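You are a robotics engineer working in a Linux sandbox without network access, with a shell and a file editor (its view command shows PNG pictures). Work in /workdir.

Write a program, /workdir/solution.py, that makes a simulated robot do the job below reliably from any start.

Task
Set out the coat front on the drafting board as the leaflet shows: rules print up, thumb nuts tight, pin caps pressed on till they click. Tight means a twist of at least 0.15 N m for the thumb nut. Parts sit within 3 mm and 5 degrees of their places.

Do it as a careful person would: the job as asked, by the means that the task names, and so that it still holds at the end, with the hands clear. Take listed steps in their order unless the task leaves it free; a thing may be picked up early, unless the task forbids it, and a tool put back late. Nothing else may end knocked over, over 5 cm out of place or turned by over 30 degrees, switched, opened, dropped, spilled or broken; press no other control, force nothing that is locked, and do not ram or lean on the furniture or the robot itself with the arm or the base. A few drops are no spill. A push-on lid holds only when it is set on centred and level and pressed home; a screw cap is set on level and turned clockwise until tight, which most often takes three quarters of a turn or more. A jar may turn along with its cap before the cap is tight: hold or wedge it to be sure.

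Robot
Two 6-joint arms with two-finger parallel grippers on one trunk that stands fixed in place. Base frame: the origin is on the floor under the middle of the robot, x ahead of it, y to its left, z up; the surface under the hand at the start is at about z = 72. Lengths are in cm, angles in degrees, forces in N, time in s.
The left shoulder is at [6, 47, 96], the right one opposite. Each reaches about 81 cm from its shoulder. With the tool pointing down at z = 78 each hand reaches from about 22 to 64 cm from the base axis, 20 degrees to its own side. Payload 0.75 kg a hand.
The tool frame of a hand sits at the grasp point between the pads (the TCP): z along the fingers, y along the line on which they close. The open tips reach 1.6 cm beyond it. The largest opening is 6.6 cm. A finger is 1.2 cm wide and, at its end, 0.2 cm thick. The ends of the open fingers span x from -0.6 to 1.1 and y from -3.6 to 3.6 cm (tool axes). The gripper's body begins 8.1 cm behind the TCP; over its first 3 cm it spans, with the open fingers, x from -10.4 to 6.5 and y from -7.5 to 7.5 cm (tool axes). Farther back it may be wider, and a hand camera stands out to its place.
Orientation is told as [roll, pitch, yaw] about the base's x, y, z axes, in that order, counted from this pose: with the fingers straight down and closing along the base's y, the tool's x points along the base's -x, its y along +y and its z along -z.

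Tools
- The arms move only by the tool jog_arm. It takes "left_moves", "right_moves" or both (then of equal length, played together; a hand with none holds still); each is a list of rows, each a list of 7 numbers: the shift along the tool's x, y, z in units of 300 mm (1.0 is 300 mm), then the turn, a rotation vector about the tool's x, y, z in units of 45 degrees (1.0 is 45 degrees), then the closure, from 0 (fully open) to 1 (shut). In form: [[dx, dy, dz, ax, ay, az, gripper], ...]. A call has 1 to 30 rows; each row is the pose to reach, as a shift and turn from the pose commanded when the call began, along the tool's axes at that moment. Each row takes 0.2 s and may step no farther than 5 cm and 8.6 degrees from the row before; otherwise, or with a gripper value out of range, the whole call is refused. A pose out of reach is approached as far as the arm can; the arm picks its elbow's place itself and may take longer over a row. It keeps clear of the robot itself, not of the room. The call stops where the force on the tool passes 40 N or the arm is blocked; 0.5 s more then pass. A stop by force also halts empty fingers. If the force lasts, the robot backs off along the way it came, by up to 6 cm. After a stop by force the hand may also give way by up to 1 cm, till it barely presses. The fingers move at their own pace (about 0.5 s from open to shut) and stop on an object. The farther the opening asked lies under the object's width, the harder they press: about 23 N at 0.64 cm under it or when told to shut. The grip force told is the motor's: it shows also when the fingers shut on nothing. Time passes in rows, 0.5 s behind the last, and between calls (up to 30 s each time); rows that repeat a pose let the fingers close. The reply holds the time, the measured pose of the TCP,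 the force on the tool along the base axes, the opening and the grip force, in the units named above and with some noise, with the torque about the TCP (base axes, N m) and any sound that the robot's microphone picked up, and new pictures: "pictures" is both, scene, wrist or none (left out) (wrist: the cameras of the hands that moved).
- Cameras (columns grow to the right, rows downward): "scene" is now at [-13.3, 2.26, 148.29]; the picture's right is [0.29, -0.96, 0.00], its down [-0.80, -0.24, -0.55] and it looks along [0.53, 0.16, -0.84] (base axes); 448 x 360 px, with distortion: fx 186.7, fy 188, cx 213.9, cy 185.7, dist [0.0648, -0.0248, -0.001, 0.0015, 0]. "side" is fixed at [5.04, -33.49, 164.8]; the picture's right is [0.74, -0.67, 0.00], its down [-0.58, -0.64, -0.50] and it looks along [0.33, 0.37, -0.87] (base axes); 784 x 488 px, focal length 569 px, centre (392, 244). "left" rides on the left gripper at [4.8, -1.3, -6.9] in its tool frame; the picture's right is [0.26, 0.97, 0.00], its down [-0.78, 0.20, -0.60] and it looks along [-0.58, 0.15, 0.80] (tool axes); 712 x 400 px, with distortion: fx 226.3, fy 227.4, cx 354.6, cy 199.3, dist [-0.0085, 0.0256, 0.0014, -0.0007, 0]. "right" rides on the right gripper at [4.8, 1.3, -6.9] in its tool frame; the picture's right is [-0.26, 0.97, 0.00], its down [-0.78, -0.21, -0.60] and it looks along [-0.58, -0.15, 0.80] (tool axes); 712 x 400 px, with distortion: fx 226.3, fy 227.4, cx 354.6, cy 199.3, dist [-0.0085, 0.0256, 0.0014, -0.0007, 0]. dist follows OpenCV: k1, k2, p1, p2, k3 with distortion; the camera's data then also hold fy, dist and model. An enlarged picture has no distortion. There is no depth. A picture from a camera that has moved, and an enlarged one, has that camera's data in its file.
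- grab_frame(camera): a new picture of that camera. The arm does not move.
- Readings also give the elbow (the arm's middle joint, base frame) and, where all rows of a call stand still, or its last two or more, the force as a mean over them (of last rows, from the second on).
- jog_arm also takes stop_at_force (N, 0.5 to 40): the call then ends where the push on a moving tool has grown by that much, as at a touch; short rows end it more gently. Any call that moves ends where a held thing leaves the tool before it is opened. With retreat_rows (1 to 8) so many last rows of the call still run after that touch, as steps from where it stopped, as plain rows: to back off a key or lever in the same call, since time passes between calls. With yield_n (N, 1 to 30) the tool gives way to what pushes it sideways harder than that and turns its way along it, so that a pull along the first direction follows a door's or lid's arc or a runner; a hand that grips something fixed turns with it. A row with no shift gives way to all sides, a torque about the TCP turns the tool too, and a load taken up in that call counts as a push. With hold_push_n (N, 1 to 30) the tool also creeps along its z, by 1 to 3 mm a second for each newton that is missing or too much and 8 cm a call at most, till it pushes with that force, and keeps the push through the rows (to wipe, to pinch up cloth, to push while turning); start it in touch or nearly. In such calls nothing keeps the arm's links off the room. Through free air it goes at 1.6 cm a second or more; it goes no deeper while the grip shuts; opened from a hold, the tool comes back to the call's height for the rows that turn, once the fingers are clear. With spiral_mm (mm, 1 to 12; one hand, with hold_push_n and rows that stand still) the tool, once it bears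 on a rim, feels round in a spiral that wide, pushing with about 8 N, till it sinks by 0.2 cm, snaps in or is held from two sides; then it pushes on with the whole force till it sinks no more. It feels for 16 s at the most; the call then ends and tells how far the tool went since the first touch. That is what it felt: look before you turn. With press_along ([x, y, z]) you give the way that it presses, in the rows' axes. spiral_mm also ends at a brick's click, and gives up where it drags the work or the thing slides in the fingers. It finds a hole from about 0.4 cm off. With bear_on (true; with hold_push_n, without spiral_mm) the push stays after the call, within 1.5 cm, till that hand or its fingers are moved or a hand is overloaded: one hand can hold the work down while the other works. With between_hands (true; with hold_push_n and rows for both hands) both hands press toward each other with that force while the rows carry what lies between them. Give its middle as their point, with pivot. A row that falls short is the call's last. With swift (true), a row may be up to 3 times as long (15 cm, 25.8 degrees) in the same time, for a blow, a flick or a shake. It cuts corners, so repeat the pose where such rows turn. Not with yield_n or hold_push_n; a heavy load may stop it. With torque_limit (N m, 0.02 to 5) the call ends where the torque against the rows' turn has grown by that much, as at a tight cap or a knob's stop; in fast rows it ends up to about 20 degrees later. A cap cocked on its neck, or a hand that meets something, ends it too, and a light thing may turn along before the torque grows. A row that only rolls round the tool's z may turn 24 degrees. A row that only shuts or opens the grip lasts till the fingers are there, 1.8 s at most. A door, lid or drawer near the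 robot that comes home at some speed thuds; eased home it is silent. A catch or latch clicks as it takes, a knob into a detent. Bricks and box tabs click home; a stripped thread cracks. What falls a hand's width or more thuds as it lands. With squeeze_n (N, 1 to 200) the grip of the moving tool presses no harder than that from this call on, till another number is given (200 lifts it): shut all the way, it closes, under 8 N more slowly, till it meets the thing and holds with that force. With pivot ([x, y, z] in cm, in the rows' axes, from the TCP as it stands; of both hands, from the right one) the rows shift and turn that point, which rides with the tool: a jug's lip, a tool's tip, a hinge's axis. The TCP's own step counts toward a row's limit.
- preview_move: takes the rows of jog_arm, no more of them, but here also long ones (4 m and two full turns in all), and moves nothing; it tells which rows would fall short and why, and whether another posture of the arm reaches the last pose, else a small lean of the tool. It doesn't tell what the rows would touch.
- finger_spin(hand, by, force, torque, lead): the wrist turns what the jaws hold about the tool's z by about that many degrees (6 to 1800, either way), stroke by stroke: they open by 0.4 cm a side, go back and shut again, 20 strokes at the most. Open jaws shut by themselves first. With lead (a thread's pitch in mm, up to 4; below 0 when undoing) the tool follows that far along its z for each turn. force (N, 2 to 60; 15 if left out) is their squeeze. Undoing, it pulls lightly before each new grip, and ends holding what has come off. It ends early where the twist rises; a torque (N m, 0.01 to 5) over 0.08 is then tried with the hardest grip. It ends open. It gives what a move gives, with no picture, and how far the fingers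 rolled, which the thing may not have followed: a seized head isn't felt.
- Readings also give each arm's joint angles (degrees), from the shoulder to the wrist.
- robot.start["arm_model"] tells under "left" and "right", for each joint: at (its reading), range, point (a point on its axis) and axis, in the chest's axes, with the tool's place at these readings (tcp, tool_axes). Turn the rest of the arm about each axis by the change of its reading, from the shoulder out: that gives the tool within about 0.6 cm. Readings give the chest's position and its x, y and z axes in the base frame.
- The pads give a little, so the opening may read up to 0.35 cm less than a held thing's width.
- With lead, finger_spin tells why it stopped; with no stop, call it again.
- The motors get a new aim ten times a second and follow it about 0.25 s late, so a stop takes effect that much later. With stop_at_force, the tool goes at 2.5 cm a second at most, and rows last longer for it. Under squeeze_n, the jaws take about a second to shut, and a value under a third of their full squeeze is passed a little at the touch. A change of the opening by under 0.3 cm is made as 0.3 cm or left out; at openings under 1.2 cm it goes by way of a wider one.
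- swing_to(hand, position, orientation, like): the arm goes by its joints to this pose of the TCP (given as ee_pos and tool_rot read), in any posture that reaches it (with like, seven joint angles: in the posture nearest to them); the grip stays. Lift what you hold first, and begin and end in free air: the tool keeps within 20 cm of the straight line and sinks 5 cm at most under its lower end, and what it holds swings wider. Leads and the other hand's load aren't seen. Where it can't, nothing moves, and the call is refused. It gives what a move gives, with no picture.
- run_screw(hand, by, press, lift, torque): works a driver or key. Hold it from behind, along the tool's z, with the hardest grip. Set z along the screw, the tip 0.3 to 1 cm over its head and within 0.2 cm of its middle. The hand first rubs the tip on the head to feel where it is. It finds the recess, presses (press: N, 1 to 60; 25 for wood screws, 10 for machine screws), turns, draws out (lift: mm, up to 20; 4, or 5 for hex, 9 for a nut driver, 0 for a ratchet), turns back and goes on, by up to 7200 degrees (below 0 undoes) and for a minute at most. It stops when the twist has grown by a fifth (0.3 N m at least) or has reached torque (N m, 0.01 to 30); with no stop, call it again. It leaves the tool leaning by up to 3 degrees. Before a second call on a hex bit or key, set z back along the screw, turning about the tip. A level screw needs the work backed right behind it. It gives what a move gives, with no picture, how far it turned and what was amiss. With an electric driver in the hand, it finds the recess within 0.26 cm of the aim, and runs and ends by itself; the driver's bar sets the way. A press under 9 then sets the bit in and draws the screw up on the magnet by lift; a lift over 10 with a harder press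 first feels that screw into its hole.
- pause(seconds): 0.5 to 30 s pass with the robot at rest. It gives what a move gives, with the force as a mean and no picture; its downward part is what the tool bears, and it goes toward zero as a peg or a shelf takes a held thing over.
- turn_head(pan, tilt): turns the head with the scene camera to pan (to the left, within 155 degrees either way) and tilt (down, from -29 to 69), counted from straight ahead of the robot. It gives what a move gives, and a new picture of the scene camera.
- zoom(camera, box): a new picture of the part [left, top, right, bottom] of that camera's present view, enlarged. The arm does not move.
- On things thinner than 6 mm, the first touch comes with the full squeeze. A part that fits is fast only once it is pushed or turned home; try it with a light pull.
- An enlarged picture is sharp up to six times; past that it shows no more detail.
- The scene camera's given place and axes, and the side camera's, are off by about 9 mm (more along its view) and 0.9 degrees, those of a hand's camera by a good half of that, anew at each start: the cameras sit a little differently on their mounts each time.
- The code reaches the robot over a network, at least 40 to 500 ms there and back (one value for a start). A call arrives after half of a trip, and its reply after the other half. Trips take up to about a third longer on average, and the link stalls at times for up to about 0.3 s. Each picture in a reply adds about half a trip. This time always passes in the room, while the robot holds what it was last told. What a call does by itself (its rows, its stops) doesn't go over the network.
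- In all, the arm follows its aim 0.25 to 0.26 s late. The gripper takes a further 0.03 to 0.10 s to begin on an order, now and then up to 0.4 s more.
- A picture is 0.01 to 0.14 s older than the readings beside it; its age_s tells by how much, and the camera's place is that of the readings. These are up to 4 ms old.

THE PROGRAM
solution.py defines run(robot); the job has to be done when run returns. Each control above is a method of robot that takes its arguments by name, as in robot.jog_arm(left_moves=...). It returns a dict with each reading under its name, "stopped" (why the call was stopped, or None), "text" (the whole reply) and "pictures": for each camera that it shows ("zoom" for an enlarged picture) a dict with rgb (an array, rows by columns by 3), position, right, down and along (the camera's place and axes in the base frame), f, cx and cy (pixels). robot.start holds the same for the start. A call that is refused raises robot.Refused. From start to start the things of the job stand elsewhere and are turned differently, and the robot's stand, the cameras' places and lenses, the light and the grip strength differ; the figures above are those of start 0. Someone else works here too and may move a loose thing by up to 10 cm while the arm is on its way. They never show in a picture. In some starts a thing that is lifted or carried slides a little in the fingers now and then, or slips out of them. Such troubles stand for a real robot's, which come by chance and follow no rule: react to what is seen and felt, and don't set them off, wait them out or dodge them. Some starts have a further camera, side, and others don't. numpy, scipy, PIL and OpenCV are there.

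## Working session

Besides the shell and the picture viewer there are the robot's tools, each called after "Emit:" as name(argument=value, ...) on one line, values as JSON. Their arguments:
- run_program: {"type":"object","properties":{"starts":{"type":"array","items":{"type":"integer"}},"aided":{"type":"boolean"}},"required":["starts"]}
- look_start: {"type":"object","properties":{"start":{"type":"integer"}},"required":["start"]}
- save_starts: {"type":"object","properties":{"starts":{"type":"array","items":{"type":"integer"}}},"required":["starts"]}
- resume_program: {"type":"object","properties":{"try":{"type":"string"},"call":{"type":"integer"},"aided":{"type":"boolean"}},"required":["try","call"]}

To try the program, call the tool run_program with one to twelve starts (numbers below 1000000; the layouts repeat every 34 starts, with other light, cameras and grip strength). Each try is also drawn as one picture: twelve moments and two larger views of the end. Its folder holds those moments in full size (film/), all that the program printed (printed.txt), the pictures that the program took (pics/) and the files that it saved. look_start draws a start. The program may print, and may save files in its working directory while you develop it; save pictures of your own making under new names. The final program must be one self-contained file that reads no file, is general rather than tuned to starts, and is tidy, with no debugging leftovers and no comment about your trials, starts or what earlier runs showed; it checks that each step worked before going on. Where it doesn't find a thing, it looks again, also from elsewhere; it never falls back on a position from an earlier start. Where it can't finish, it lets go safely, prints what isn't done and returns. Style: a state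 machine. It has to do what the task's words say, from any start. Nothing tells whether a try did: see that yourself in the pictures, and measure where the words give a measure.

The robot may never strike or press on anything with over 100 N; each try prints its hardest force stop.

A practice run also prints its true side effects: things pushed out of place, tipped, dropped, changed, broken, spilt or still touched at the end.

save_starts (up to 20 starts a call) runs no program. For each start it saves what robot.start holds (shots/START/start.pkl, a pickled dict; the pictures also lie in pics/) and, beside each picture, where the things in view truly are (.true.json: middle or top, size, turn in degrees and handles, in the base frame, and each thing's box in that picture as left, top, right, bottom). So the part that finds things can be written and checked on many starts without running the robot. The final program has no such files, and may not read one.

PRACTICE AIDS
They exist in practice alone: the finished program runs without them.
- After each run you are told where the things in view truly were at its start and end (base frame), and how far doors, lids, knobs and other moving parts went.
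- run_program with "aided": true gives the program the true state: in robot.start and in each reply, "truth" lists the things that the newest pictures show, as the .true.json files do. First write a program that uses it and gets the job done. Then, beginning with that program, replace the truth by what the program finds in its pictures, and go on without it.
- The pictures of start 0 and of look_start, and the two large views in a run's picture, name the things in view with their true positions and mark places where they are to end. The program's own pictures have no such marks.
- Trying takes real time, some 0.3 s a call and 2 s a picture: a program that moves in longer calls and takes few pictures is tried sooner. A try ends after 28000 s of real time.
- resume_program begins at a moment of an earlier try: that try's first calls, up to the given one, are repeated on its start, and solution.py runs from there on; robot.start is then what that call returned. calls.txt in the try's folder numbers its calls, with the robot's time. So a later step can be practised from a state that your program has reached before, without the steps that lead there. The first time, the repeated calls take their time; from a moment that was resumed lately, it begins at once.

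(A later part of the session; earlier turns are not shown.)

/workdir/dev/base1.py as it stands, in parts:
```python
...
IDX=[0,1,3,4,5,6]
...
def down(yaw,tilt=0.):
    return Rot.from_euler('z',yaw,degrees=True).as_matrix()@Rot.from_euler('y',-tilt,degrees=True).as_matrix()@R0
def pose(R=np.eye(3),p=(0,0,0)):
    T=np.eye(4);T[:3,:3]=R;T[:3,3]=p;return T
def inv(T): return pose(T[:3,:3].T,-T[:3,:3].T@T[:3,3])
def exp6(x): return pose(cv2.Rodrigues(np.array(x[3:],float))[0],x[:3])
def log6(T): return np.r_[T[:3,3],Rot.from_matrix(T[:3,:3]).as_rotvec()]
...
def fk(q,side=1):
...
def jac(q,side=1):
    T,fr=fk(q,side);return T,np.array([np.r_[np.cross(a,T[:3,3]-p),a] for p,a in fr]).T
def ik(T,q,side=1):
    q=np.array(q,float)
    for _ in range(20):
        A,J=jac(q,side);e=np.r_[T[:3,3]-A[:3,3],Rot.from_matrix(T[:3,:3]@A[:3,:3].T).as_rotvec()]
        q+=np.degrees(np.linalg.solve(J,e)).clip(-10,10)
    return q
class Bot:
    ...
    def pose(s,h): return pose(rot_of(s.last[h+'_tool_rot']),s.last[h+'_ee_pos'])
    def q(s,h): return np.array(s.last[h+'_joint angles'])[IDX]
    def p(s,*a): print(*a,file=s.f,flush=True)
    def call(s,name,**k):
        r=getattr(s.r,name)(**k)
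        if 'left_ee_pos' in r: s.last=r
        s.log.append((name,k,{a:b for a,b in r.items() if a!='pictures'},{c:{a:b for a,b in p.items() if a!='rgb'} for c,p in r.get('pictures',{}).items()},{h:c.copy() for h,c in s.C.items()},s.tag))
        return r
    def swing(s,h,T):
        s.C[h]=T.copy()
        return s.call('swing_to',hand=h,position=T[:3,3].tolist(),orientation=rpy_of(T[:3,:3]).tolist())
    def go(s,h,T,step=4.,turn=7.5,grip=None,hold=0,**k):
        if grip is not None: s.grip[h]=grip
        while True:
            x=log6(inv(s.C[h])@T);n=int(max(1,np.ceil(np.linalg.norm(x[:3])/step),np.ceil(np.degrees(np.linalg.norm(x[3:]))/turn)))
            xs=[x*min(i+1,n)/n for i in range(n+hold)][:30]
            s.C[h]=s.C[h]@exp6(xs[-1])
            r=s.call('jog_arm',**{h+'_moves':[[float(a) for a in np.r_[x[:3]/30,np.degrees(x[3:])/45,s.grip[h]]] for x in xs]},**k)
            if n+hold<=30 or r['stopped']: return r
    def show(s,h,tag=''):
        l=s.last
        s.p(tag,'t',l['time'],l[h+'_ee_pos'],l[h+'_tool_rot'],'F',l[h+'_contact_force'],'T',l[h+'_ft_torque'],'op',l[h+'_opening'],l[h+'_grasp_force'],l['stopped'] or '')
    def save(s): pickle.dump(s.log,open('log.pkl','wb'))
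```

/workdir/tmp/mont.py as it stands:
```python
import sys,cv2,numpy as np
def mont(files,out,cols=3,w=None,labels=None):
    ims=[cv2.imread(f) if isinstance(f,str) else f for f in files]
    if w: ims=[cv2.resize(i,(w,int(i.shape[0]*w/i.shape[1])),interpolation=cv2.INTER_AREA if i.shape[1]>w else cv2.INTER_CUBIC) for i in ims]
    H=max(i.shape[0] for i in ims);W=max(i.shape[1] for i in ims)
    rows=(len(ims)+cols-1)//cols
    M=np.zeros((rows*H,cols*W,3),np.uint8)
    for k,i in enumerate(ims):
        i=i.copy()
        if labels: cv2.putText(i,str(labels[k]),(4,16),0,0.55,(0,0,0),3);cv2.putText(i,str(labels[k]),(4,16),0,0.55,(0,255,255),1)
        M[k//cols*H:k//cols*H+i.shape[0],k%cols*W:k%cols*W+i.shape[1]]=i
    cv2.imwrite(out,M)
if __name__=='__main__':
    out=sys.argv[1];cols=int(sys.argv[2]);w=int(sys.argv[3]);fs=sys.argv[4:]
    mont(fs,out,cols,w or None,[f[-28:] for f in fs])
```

```bash
cd /workdir; d=$(ls -d runs/*|tail -1); cat > tmp/a.py <<E
import sys; sys.path.insert(0,'dev')
from base1 import *
log=pickle.load(open('$d/log.pkl','rb'))
for j in (5,4,1):
    ls=[l for l in log if l[5]==j]
    q0=np.array(ls[0][2]['left_joint angles'])[IDX];T0,J=jac(q0)
    for l in ls[8:42]:
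        qc=ik(l[4]['left'],q0);r=l[2];q=np.array(r['left_joint angles'])[IDX]
        print(r['time'],round(qc[j]-q0[j],2),(q-q0).round(1),(J.T@np.r_[np.array(r['left_contact_force'])/100,r['left_ft_torque']]).round(2))
    print()
E
python3 tmp/a.py
```

```text
234.8 1.11 [ 0.   0.  -0.4 -0.2  0.4  0.6] [ 0.21 -0.08 -0.06 -0.07  0.06 -0.13]
235.8 1.21 [ 0.   0.  -0.4 -0.1  0.4  0.6] [ 0.04  0.5   0.51 -0.08  0.24 -0.11]
236.8 1.31 [ 0.   0.  -0.4 -0.1  0.3  0.6] [ 0.13 -0.04  0.17 -0.02  0.18 -0.09]
237.8 1.41 [ 0.   0.  -0.4 -0.1  0.3  0.6] [-0.27 -0.18  0.07 -0.19  0.18 -0.06]
238.8 1.31 [ 0.   0.  -0.4 -0.1  0.3  0.6] [-0.03 -0.46 -0.05 -0.09  0.2  -0.07]
239.8 1.21 [ 0.   0.  -0.5 -0.1  0.3  0.6] [ 0.08  0.59  1.52 -0.04  0.86 -0.06]
240.9 1.11 [ 0.   0.1 -0.5 -0.1  0.3  0.6] [ 0.09  0.15  1.26 -0.05  0.85 -0.03]
241.9 1.01 [ 0.   0.1 -0.5 -0.1  0.4  0.6] [ 0.3   0.02  1.12  0.06  0.8  -0.05]
242.9 0.91 [ 0.   0.1 -0.5 -0.1  0.4  0.6] [ 0.58  0.55  1.33  0.16  0.74 -0.05]
243.9 0.81 [ 0.   0.1 -0.5 -0.1  0.5  0.6] [ 0.35  0.72  1.91  0.05  1.05 -0.05]
245.0 0.71 [ 0.   0.1 -0.5 -0.1  0.5  0.6] [ 0.    0.1   0.71 -0.09  0.46 -0.09]
246.0 0.61 [ 0.   0.1 -0.5 -0.1  0.4  0.6] [-0.4  -0.61 -0.58 -0.18 -0.13 -0.03]
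247.0 0.51 [ 0.   0.1 -0.5 -0.1  0.4  0.6] [ 0.29 -0.14  0.23  0.05  0.25 -0.07]
248.3 0.41 [ 0.   0.1 -0.4 -0.1  0.   0.4] [-0.13  0.38 -0.05 -0.04 -0.24  0.07]
249.3 0.31 [ 0.   0.1 -0.4 -0.1  0.2  0.4] [-0.47  0.62  0.92 -0.18  0.39  0.01]
250.3 0.21 [ 0.   0.1 -0.4 -0.1  0.2  0.4] [ 0.5  -0.06  0.46  0.19  0.33  0.06]
251.3 0.11 [ 0.   0.1 -0.4 -0.3  0.2  0.4] [-0.09 -0.02  0.69  0.12  0.49  0.13]
252.5 0.01 [ 0.   0.1 -0.5 -0.3  0.2  0.4] [-0.54  0.48  1.02 -0.05  0.52  0.09]
253.5 -0.09 [ 0.   0.1 -0.5 -0.3  0.2  0.4] [-0.07  0.04  0.59  0.1   0.39  0.1 ]
254.6 -0.19 [ 0.   0.1 -0.5 -0.3  0.3  0.4] [-0.41  0.21  1.01  0.05  0.62  0.14]
255.6 -0.29 [ 0.   0.1 -0.5 -0.3  0.3  0.4] [-0.89  0.52  0.26 -0.16 -0.02  0.13]
256.6 -0.39 [ 0.   0.1 -0.5 -0.3  0.3  0.4] [-0.33 -0.21 -0.18  0.06 -0.07  0.13]
257.7 -0.49 [ 0.   0.1 -0.5  0.1  0.1 -0.7] [-0.68 -0.2  -1.29 -0.16 -0.81  0.08]
258.7 -0.59 [ 0.   0.1 -0.5 -0.1  0.1 -0.7] [-0.09  0.18  0.13 -0.02 -0.05 -0.03]
259.8 -0.69 [ 0.   0.1 -0.5 -0.1  0.1 -0.7] [ 0.02 -0.1   0.06  0.    0.03 -0.05]
260.8 -0.79 [ 0.   0.1 -0.5 -0.1  0.1 -0.7] [-0.08 -0.28 -0.11 -0.02 -0.02 -0.07]
261.8 -0.89 [ 0.   0.1 -0.5 -0.1  0.4 -1. ] [-0.21  0.24  1.26 -0.06  0.79  0.1 ]
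262.8 -0.99 [ 0.   0.1 -0.5 -0.1  0.4 -1.1] [ 0.29 -0.03  1.07  0.17  0.75  0.09]
263.9 -0.89 [ 0.   0.1 -0.5 -0.1  0.5 -1.1] [ 0.06  0.63  1.28 -0.02  0.74  0.02]
264.9 -0.79 [ 0.   0.1 -0.5 -0.1  0.2 -1.1] [ 0.02 -0.23 -0.32 -0.01 -0.16  0.01]
266.0 -0.69 [ 0.   0.1 -0.5 -0.1  0.2 -1.1] [ 0.11 -0.23 -1.61  0.01 -1.03  0.03]
267.0 -0.59 [ 0.   0.1 -0.5 -0.2  0.2 -0.7] [-0.57  0.05 -0.61 -0.2  -0.5  -0.08]
268.0 -0.49 [ 0.   0.1 -0.5 -0.3  0.2 -0.7] [-0.4  -0.27 -0.6  -0.16 -0.35 -0.07]
269.1 -0.39 [ 0.   0.1 -0.5 -0.3  0.2 -0.7] [-0.66 -0.18 -0.72 -0.25 -0.48 -0.09]

189.6 0.6 [ 0.  -0.1  0.1  0.   0.6  0. ] [-0.09  0.57  0.6   0.04  0.19 -0.  ]
190.5 0.68 [ 0.  -0.1  0.1  0.   0.6  0. ] [ 0.07  0.24  0.51  0.03  0.26 -0.04]
191.4 0.76 [ 0.  -0.1  0.1  0.   0.6  0. ] [-0.16 -0.04  0.07 -0.03  0.03 -0.03]
192.3 0.84 [ 0.  -0.1  0.1  0.   0.5  0. ] [-0.2  -0.39 -1.54 -0.06 -0.93 -0.03]
193.2 0.76 [ 0.  -0.1  0.1  0.   0.5  0. ] [ 0.08 -0.43 -1.6   0.07 -0.94 -0.03]
194.2 0.68 [ 0.  -0.1  0.1  0.   0.5  0. ] [-0.21 -0.3  -1.61 -0.07 -1.01 -0.03]
195.1 0.6 [ 0.  -0.1  0.1  0.   0.5  0. ] [-0.09 -0.17 -0.36 -0.04 -0.13 -0.06]
196.0 0.52 [ 0.  -0.1  0.1  0.   0.5  0. ] [-0.06 -0.13 -0.18 -0.04 -0.01 -0.05]
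196.9 0.44 [ 0.  -0.1  0.1  0.   0.6  0. ] [ 0.19  0.42  1.45  0.09  0.84 -0.01]
197.8 0.36 [ 0.  -0.1  0.1  0.   0.6  0. ] [ 0.4   0.46  0.96  0.19  0.45 -0.02]
198.8 0.28 [ 0.  -0.1 -0.1  0.   0.8  0. ] [-0.14  0.92  2.75 -0.03  1.63 -0.03]
199.7 0.2 [ 0.  -0.1 -0.1  0.   0.6  0. ] [0.32 0.21 0.04 0.15 0.04 0.05]
200.6 0.12 [ 0.  -0.1 -0.1  0.   0.5  0. ] [0.01 0.03 0.15 0.   0.14 0.01]
201.5 0.04 [ 0.  -0.1 -0.1  0.   0.   0. ] [-0.14 -0.35 -1.55 -0.03 -0.99  0.01]
202.4 -0.04 [ 0.  -0.1  0.   0.   0.   0. ] [ 0.29 -0.44 -0.93  0.09 -0.47  0.02]
203.3 -0.12 [ 0.  -0.1 -0.1  0.   0.1  0. ] [0.43 0.52 1.92 0.15 1.16 0.02]
204.2 -0.2 [ 0.  -0.1 -0.1  0.   0.1  0. ] [0.07 0.1  0.44 0.   0.27 0.  ]
205.3 -0.28 [ 0.  -0.1 -0.1  0.  -0.3  0. ] [ 0.22 -0.79 -2.05  0.04 -1.14 -0.02]
206.2 -0.36 [ 0.  -0.1  0.   0.  -0.3  0. ] [ 0.16 -0.39 -1.32  0.06 -0.79  0.01]
207.1 -0.44 [ 0.  -0.1 -0.1  0.  -0.2  0. ] [-0.28  0.57  1.73 -0.06  0.98  0.05]
208.0 -0.52 [ 0.  -0.1 -0.1  0.  -0.2  0. ] [0.29 0.7  1.44 0.15 0.71 0.02]
208.9 -0.6 [ 0.  -0.1 -0.1  0.  -0.2  0. ] [-0.37  0.94  1.46 -0.13  0.76  0.03]
209.9 -0.68 [ 0.  -0.1 -0.1  0.  -0.4  0. ] [0.01 0.12 0.28 0.02 0.2  0.02]
210.8 -0.76 [ 0.  -0.1 -0.1  0.  -0.4  0. ] [0.3  0.95 2.14 0.07 1.29 0.  ]
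211.7 -0.84 [ 0.  -0.1 -0.1  0.  -0.4  0. ] [-0.13  0.09  0.97 -0.09  0.74 -0.03]
212.6 -0.92 [ 0.   0.  -0.1  0.  -0.4  0. ] [-0.18  0.53  1.46 -0.1   0.93 -0.03]
213.6 -1.0 [ 0.   0.  -0.1  0.  -0.8  0. ] [ 0.11 -0.37 -0.83 -0.04 -0.4  -0.05]
214.5 -1.08 [ 0.   0.  -0.1  0.  -0.8  0. ] [-0.21  0.19  0.65 -0.17  0.39 -0.1 ]
215.4 -1.0 [ 0.  -0.1 -0.1  0.  -1.   0. ] [-0.07 -0.81 -1.79 -0.13 -0.96 -0.09]
216.3 -0.92 [ 0.  -0.1 -0.1  0.  -1.   0. ] [-0.04 -0.88 -1.67 -0.06 -0.81 -0.04]
217.2 -0.84 [ 0.  -0.1  0.   0.  -1.   0. ] [ 0.15 -0.92 -1.77  0.   -0.87 -0.04]
218.2 -0.76 [ 0.  -0.1  0.2  0.  -1.1  0. ] [ 0.24 -1.08 -2.7   0.04 -1.52 -0.02]
219.1 -0.68 [ 0.  -0.1  0.3  0.  -1.1  0. ] [-0.44 -0.75 -2.2  -0.21 -1.27 -0.05]
220.0 -0.6 [ 0.  -0.1  0.3  0.1 -0.7  0. ] [-0.03  0.47  1.04 -0.07  0.52 -0.02]

56.2 0.05 [ 0.1  0.1  0.1  0.  -0.5 -0.1] [ 0.26 -1.92 -1.19  0.23 -0.06  0.09]
57.2 0.15 [ 0.2  0.5  0.1 -0.1  0.2  0. ] [-0.59  0.52  3.22 -0.24  2.14 -0.04]
58.1 0.25 [ 0.2  0.7  0.1 -0.1  0.3  0. ] [-0.5   0.85  3.44 -0.12  2.23  0.04]
59.0 0.35 [ 0.2  0.8 -0.1 -0.1  0.1  0. ] [-0.41 -0.11  2.18 -0.16  1.71 -0.04]
60.0 0.25 [ 0.2  1.  -0.2 -0.1  0.2  0. ] [ 0.41  1.09  3.69  0.09  2.25 -0.04]
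60.9 0.15 [ 0.2  1.  -0.2 -0.1  0.4  0. ] [-0.04  1.2   3.48 -0.05  2.02 -0.03]
61.8 0.05 [ 0.2  1.  -0.3  0.   0.   0. ] [-0.01  0.53  1.06 -0.1   0.62 -0.1 ]
62.7 -0.05 [ 0.2  1.  -0.3  0.   0.   0. ] [ 0.17  0.32  0.15  0.04 -0.07  0.  ]
63.6 -0.15 [ 0.2  1.  -0.3  0.   0.2  0. ] [-0.28  0.9   1.69 -0.13  0.83 -0.03]
64.5 -0.25 [ 0.2  1.1 -0.4  0.   0.5  0. ] [-0.06  1.26  2.5  -0.08  1.27 -0.02]
65.5 -0.35 [ 0.2  1.1 -0.4  0.   0.5  0. ] [ 0.21  0.9   1.42  0.04  0.64 -0.05]
66.4 -0.45 [ 0.2  1.  -0.4  0.  -0.1  0. ] [-0.25 -0.4  -1.82 -0.09 -1.14 -0.06]
67.3 -0.55 [ 0.2  1.  -0.4 -0.1 -0.2  0. ] [-0.31 -0.55 -3.22 -0.13 -2.11 -0.09]
68.2 -0.65 [ 0.2  1.  -0.4 -0.1 -0.1  0. ] [ 0.08  0.41 -1.27 -0.01 -1.17 -0.08]
69.2 -0.75 [ 0.2  1.  -0.4 -0.1 -0.1  0. ] [-0.53  0.39 -1.01 -0.16 -0.95 -0.04]
70.1 -0.85 [ 0.2  1.  -0.4 -0.1  0.1  0. ] [-0.34  1.03 -0.91 -0.12 -1.13 -0.01]
71.0 -0.95 [ 0.2  1.  -0.4 -0.1  0.3  0. ] [-0.28  1.3  -0.05 -0.09 -0.63 -0.01]
71.9 -1.05 [ 0.2  1.  -0.4 -0.1  0.1  0. ] [ 0.08  1.22 -1.15  0.04 -1.31 -0.05]
72.9 -1.15 [ 0.2  0.9 -0.4 -0.1  0.2  0. ] [ 0.1   1.26 -1.26  0.06 -1.48 -0.02]
73.8 -1.25 [ 0.2  0.8 -0.4 -0.1  0.3  0. ] [-0.28  1.37 -1.41 -0.07 -1.65 -0.02]
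74.7 -1.35 [ 0.2  0.8 -0.4 -0.1  0.5  0. ] [-0.32  2.17  1.17 -0.1  -0.03 -0.04]
75.7 -1.45 [ 0.2  0.5 -0.4  0.1  0.2  0. ] [ 0.07  0.51 -2.74 -0.   -2.15  0.02]
76.6 -1.55 [ 0.2  0.5 -0.4  0.1  0.3  0. ] [-0.17  1.21 -1.36 -0.11 -1.54 -0.01]
77.6 -1.65 [ 0.2  0.5 -0.4  0.   0.3  0. ] [ 0.13  1.56 -0.7   0.07 -1.12 -0.08]
78.5 -1.75 [ 0.2  0.5 -0.4  0.   0.3  0. ] [-0.41  1.13 -0.99 -0.14 -1.26 -0.09]
79.4 -1.85 [ 0.2  0.4 -0.6  0.   0.7  0. ] [-0.08  2.46  1.27  0.   -0.08 -0.03]
80.3 -1.95 [ 0.2  0.1 -0.5 -0.1 -0.2  0. ] [-0.12  0.68 -2.72 -0.1  -2.28 -0.13]
81.2 -2.05 [ 0.2  0.  -0.5 -0.1 -0.1  0. ] [-0.37  0.35 -2.65 -0.1  -2.16 -0.03]
82.1 -1.95 [ 0.2  0.  -0.5 -0.1 -0.1  0. ] [-0.67  0.13 -2.44 -0.22 -1.8  -0.06]
83.0 -1.85 [ 0.2  0.  -0.5 -0.1  0.3  0. ] [ 0.14  1.28  0.14  0.05 -0.47 -0.02]
84.0 -1.75 [ 0.2  0.  -0.5 -0.1  0.2  0. ] [-0.46  0.64 -0.39 -0.18 -0.48 -0.02]
84.9 -1.65 [ 0.2  0.  -0.5 -0.1  0.   0. ] [ 0.08  0.38 -2.03 -0.02 -1.6  -0.03]
85.8 -1.55 [ 0.2 -0.1 -0.5 -0.1  0.   0. ] [ 0.05 -0.16 -1.44 -0.03 -0.95 -0.06]
86.7 -1.45 [ 0.2 -0.1 -0.2 -0.1 -0.4  0. ] [ 0.24  0.25 -2.47 -0.03 -1.85 -0.12]
```

```bash
cd /workdir; cat dev/base1.py > solution.py; cat >> solution.py <<'E'
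def run(robot):
    b=Bot(robot)
    L='left';Rr='right'
    b.swing(Rr,pose(down(0),(30,-40,100)))
    T=pose(down(0),(44,16,82))
    b.swing(L,T);q=ik(T,b.q(L))
    def sh(t): b.p(t,b.last['time'],((b.pose(L)-T)[:3,3]*10).round(1),(b.q(L)-q).round(1),b.last['left_contact_force'])
    sh('swing')
    for i in range(8): b.call('pause',seconds=.5);sh('pause')
    b.call('pause',seconds=10);sh('pause')
    for i in range(8): b.go(L,T);sh('zero')
    for i in range(3): b.go(L,T,hold=15);sh('hold')
    rng=np.random.default_rng(0)
    for mode in ('plain','slow','dither'):
      for k in range(6):
        b.go(L,T@exp6(np.r_[rng.normal(size=3)*1.5,rng.normal(size=3)*.03]))
        if mode=='plain': b.go(L,T,hold=2)
        if mode=='slow': b.go(L,T,step=.1,turn=.3,hold=2)
        if mode=='dither':
            rows=[]
            for a in [1,-1,.85,-.7,.6,-.5,.4,-.3,.2,0]:
                x=log6(inv(b.C[L])@fk(q+a*np.array([.8,1.2,-1.2,.8,.8,.8]))[0]);rows+=[[float(a) for a in np.r_[x[:3]/30,np.degrees(x[3:])/45,0]]]
            b.C[L]=T.copy();b.call('jog_arm',left_moves=rows)
        sh(mode)
    b.save()
E
```

```text
(no output)
```

Emit:
run_program(starts=[7])

```text
start 7: the program ran to its end; ended at 125 s after 61 calls; force stops 0; side effects: none; picture: runs/009_start7/film.png
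truly, at the start (base frame, cm): drafting board middle [40.6, 21.6, 74.2], turned -90.0 degrees; long drafting rule middle [42.6, 59.8, 73.8], turned 2.0 degrees; long drafting rule middle [42.7, 54.7, 73.8], turned 2.0 degrees; top line rule middle [43.0, 44.3, 73.8], turned 2.0 degrees; chest line rule middle [51.0, -6.0, 73.8], turned 0.0 degrees; waist line rule middle [51.0, -1.0, 73.8], turned 0.0 degrees; pocket line rule middle [51.0, -11.0, 73.8], turned 0.0 degrees; lapel rule middle [42.9, 49.5, 73.8], turned 2.0 degrees; armhole template middle [51.6, -18.1, 73.8], turned 0.0 degrees; button peg middle [28.4, -23.4, 73.5], turned -121.0 degrees; button peg middle [27.3, -19.6, 73.5], turned 5.0 degrees; thumb nut middle [39.5, -1.5, 73.5], turned 90.0 degrees; thumb nut middle [38.7, -6.3, 73.5], turned -152.0 degrees; thumb nut middle [39.5, -13.5, 73.5], turned 90.0 degrees; thumb nut middle [40.1, -21.2, 73.5], turned -126.0 degrees; pin cap middle [34.8, -0.9, 73.6], turned 90.0 degrees
truly, at the end (base frame, cm): drafting board middle [40.6, 21.6, 74.2], turned -90.0 degrees; long drafting rule middle [42.6, 59.8, 73.8], turned 2.0 degrees; long drafting rule middle [42.7, 54.7, 73.8], turned 2.0 degrees; top line rule middle [43.0, 44.3, 73.8], turned 2.0 degrees; chest line rule middle [51.0, -6.0, 73.8], turned 0.0 degrees; waist line rule middle [51.0, -1.0, 73.8], turned 0.0 degrees; pocket line rule middle [51.0, -11.0, 73.8], turned 0.0 degrees; lapel rule middle [42.9, 49.5, 73.8], turned 2.0 degrees; armhole template middle [51.6, -18.1, 73.8], turned 0.0 degrees; button peg middle [28.4, -23.4, 73.5], turned -121.0 degrees; button peg middle [27.3, -19.6, 73.5], turned 5.0 degrees; thumb nut middle [39.5, -1.5, 73.5], turned 90.0 degrees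; thumb nut middle [38.7, -6.3, 73.5], turned -152.0 degrees; thumb nut middle [39.5, -13.5, 73.5], turned 90.0 degrees; thumb nut middle [40.1, -21.2, 73.5], turned -126.0 degrees; pin cap middle [34.8, -0.9, 73.6], turned 90.0 degrees
```

```bash
cd /workdir; d=$(ls -d runs/*|tail -1); cat $d/out.txt
```

```text
swing 3.3 [-3.7  1.5 -5.2] [ 0.2  0.4  0.2 -0.   0.4  0.1] [-2.1, 1.5, 2.7]
pause 4.5 [-3.5  1.4 -5.7] [ 0.2  0.5  0.2 -0.   0.3  0.1] [-2.7, 1.1, 3.0]
pause 5.7 [-3.5  1.5 -5.9] [ 0.1  0.5  0.2 -0.   0.3  0.1] [-3.2, 1.0, 3.3]
pause 6.9 [-3.5  1.6 -6. ] [ 0.1  0.6  0.2 -0.   0.3  0.1] [-3.2, 2.1, 2.5]
pause 8.1 [-3.5  1.6 -6.2] [ 0.1  0.6  0.2 -0.1  0.3  0.1] [-2.1, 2.1, 3.5]
pause 9.4 [-3.4  1.6 -6.4] [ 0.1  0.6  0.2 -0.1  0.3  0.1] [-2.4, 1.0, 1.7]
pause 10.6 [-3.5  1.6 -6.6] [ 0.1  0.6  0.2 -0.1  0.2  0.1] [-2.8, 1.1, 2.4]
pause 11.8 [-3.5  1.7 -6.7] [ 0.1  0.6  0.2 -0.1  0.2  0.1] [-1.8, 1.5, 2.2]
pause 13.0 [-3.5  1.8 -6.8] [ 0.1  0.6  0.2 -0.1  0.2  0.1] [-2.6, 1.8, 2.2]
pause 23.7 [-3.7  2.2 -7.7] [ 0.1  0.7  0.3 -0.1  0.2 -0. ] [-1.9, -0.5, 0.9]
zero 24.6 [-3.7  2.3 -7.7] [ 0.1  0.7  0.3 -0.1  0.2 -0. ] [-1.8, -0.2, 1.8]
zero 25.5 [-3.7  2.3 -7.8] [ 0.1  0.7  0.3 -0.1  0.2 -0. ] [-0.6, 0.3, 2.1]
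zero 26.5 [-3.7  2.3 -7.9] [ 0.1  0.7  0.3 -0.1  0.2 -0. ] [-2.4, -0.5, 1.2]
zero 27.4 [-3.8  2.4 -7.9] [ 0.1  0.7  0.3 -0.1  0.2 -0. ] [-2.7, 0.3, 1.7]
zero 28.3 [-3.8  2.4 -8. ] [ 0.1  0.7  0.3 -0.1  0.2 -0. ] [-0.5, 0.5, 1.3]
zero 29.2 [-3.8  2.4 -8.1] [ 0.1  0.7  0.3 -0.1  0.2 -0. ] [-1.1, -0.4, 2.0]
zero 30.1 [-3.8  2.4 -8.1] [ 0.1  0.8  0.3 -0.1  0.2 -0. ] [-1.3, 0.5, 1.2]
zero 31.1 [-3.8  2.4 -8.2] [ 0.1  0.8  0.3 -0.1  0.2 -0. ] [-0.3, 0.7, 1.2]
hold 35.0 [-3.9  2.6 -8.7] [ 0.1  0.8  0.3 -0.1  0.2 -0. ] [-1.0, 0.8, 1.5]
hold 38.9 [-3.9  2.7 -8.9] [ 0.1  0.8  0.3 -0.1  0.2 -0. ] [-1.6, 1.2, 1.1]
hold 42.8 [-4.   2.8 -9.1] [ 0.1  0.8  0.3 -0.1  0.2 -0. ] [-0.3, 0.7, 2.3]
plain 45.1 [ -7.4   3.9 -12.7] [ 0.3  0.8  1.1 -0.2 -0.3 -0. ] [-0.9, 0.0, -1.5]
plain 47.3 [-4.4  3.8 -5.5] [-0.   0.2  0.8 -0.   0.1 -0.1] [-8.2, 6.5, 2.5]
plain 49.6 [ -2.7   5.5 -17.8] [-0.3  2.1 -0.2 -0.1  0.2 -0.2] [11.0, -8.7, -5.6]
plain 51.8 [-4.6  4.1 -5.8] [-0.1  0.2  0.7  0.2  0.3 -0.5] [-8.5, 6.6, 2.0]
plain 54.1 [-7.5  2.1 -6.2] [ 0.5  0.2  0.8 -0.3  0.4  0.6] [-9.7, 6.3, 1.6]
plain 56.3 [ -3.8   4.3 -16.8] [-0.1  1.9  0.1 -0.   0.1 -0. ] [11.3, -8.4, -4.8]
slow 61.6 [ -6.6   7.3 -19.5] [-0.1  1.8  0.9 -0.2 -0.2  0.1] [0.1, 0.5, -5.1]
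slow 68.4 [-4.5  4.2 -7.8] [-0.   0.4  0.8 -0.   0.1 -0.4] [-7.4, 6.7, 1.4]
slow 78.0 [-6.2  2.6 -8.9] [ 0.3  0.6  0.7 -0.1  0.1 -0. ] [-8.8, 6.2, 1.9]
slow 84.5 [ -3.9   6.  -14.4] [-0.2  1.4  0.3 -0.1  0.2 -0. ] [0.5, 0.4, -2.1]
slow 93.9 [ -6.7   1.5 -17. ] [ 0.4  1.8  0.2 -0.1 -0.1  0.3] [9.6, -8.6, -4.7]
slow 103.4 [-6.2  2.3 -7.8] [ 0.2  0.4  0.8  0.1  0.  -0. ] [-9.7, 7.3, 2.2]
dither 107.0 [ -5.2   3.3 -14.5] [ 0.1  1.4  0.4 -0.1 -0.1  0.3] [4.7, -3.7, -2.7]
dither 110.8 [-5.4  3.5 -9.4] [ 0.1  0.8  0.4 -0.1  0.5  0.2] [-7.5, 5.4, 0.5]
dither 114.4 [ -5.9   3.8 -13.9] [ 0.1  1.4  0.4  0.1  0.3 -0. ] [0.2, -0.5, -1.4]
dither 118.1 [-4.6  2.9 -9.1] [ 0.1  0.6  0.7  0.1 -0.2 -0. ] [-1.1, 2.0, 1.3]
dither 121.7 [ -6.7   2.6 -11.7] [ 0.3  0.9  0.8 -0.  -0.1  0.1] [-2.4, 2.0, -0.7]
dither 125.4 [ -4.2   2.3 -14.8] [ 0.1  1.7  0.   0.1  0.1 -0. ] [7.3, -4.1, -3.5]
```

```bash
cd /workdir; cat dev/base1.py > solution.py; cat >> solution.py <<'E'
def run(robot):
    b=Bot(robot)
    L='left';Rr='right'
    sd=robot.start['pictures']['side']
    def zoom(P,z,cam='side',c=sd):
        d=np.array(P)-c['position'];u=c['f']*d@c['right']/(d@c['along'])+c['cx'];v=c['f']*d@c['down']/(d@c['along'])+c['cy']
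        H,W=c['rgb'].shape[:2];u=np.clip(u,W/2/z,W-W/2/z);v=np.clip(v,H/2/z,H-H/2/z)
        b.call('zoom',camera=cam,box=[int(u-W/2/z),int(v-H/2/z),int(u+W/2/z),int(v+H/2/z)])
    b.p(sd['position'],sd['along'])
    b.swing(Rr,pose(down(0),(30,-50,110)))
    for P in ((36,-27,74),(42,-20,74),(47,0,75),(58,0,75)): zoom(P,6)
    d=np.array([40,0,88])-sd['position'];y0=np.degrees(np.arctan2(d[1],d[0]))
    for yaw,g in ((y0-90,.7),(y0,.7)):
        b.swing(L,pose(down(yaw),(40,5,86)));b.go(L,b.C[L],grip=g,hold=3);b.show(L)
        zoom((40,5,94),2);zoom((40,5,85.5),6)
    b.swing(L,pose(down(0),(45,20,88)))
    b.go(L,pose(down(0,20),(52,20,84)),grip=0);c=b.go(L,b.C[L],pictures='wrist')['pictures']['left']
    zoom((70,8,78),3,'left',c)
    b.save()
E
```

```text
(no output)
```

Emit:
run_program(starts=[1])

```text
start 1: the program ran to its end; ended at 21 s after 17 calls; force stops 0; side effects: none; picture: runs/010_start1/film.png
truly, at the start (base frame, cm): drafting board middle [52.5, 11.8, 74.2], turned -88.0 degrees; long drafting rule middle [47.9, 50.0, 73.8], turned 0.0 degrees; long drafting rule middle [47.9, 44.8, 73.8], turned 0.0 degrees; top line rule middle [48.0, 34.4, 73.8], turned 0.0 degrees; chest line rule middle [56.0, -16.0, 73.8], turned 0.0 degrees; waist line rule middle [56.0, -11.0, 73.8], turned 0.0 degrees; pocket line rule middle [56.0, -21.0, 73.8], turned 0.0 degrees; lapel rule middle [48.0, 39.6, 73.8], turned 0.0 degrees; armhole template middle [56.6, -28.1, 73.8], turned 0.0 degrees; button peg middle [34.4, -13.4, 74.3], turned 176.0 degrees; button peg middle [36.0, -27.0, 74.3], turned 102.0 degrees; thumb nut middle [44.5, -11.5, 73.5], turned 90.0 degrees; thumb nut middle [44.5, -17.5, 73.5], turned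 90.0 degrees; thumb nut middle [44.5, -23.5, 73.5], turned 90.0 degrees; thumb nut middle [44.5, -29.5, 73.5], turned 90.0 degrees; pin cap middle [39.8, -10.9, 73.6], turned 90.0 degrees
truly, at the end (base frame, cm): drafting board middle [52.5, 11.8, 74.2], turned -88.0 degrees; long drafting rule middle [47.9, 50.0, 73.8], turned 0.0 degrees; long drafting rule middle [47.9, 44.8, 73.8], turned 0.0 degrees; top line rule middle [48.0, 34.4, 73.8], turned 0.0 degrees; chest line rule middle [56.0, -16.0, 73.8], turned 0.0 degrees; waist line rule middle [56.0, -11.0, 73.8], turned 0.0 degrees; pocket line rule middle [56.0, -21.0, 73.8], turned 0.0 degrees; lapel rule middle [48.0, 39.6, 73.8], turned 0.0 degrees; armhole template middle [56.6, -28.1, 73.8], turned 0.0 degrees; button peg middle [34.4, -13.4, 74.3], turned 176.0 degrees; button peg middle [36.0, -27.0, 74.3], turned 102.0 degrees; thumb nut middle [44.5, -11.5, 73.5], turned 90.0 degrees; thumb nut middle [44.5, -17.5, 73.5], turned 90.0 degrees; thumb nut middle [44.5, -23.5, 73.5], turned 90.0 degrees; thumb nut middle [44.5, -29.5, 73.5], turned 90.0 degrees; pin cap middle [39.8, -10.9, 73.6], turned 90.0 degrees
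```

```bash
cd /workdir; d=$(ls -d runs/*|tail -1); cat $d/out.txt; python3 tmp/mont.py tmp/m1.png 2 700 $(ls $d/pics/*zoom.png | sed -n '1,2p;4,9p')
```

```text
[ 24.57 -76.67 112.93] [ 0.23  0.9  -0.36]
 t 7.8 [39.53, 5.35, 85.02] [1.1, 1.0, -11.4] F [-10.2, 11.6, -0.2] T [-0.08, -0.01, 0.0] op 2.03 0.1 
 t 13.0 [39.56, 5.26, 85.03] [1.1, -0.8, 77.9] F [-5.6, 4.9, 0.6] T [-0.02, 0.08, -0.11] op 2.03 0.0 
```

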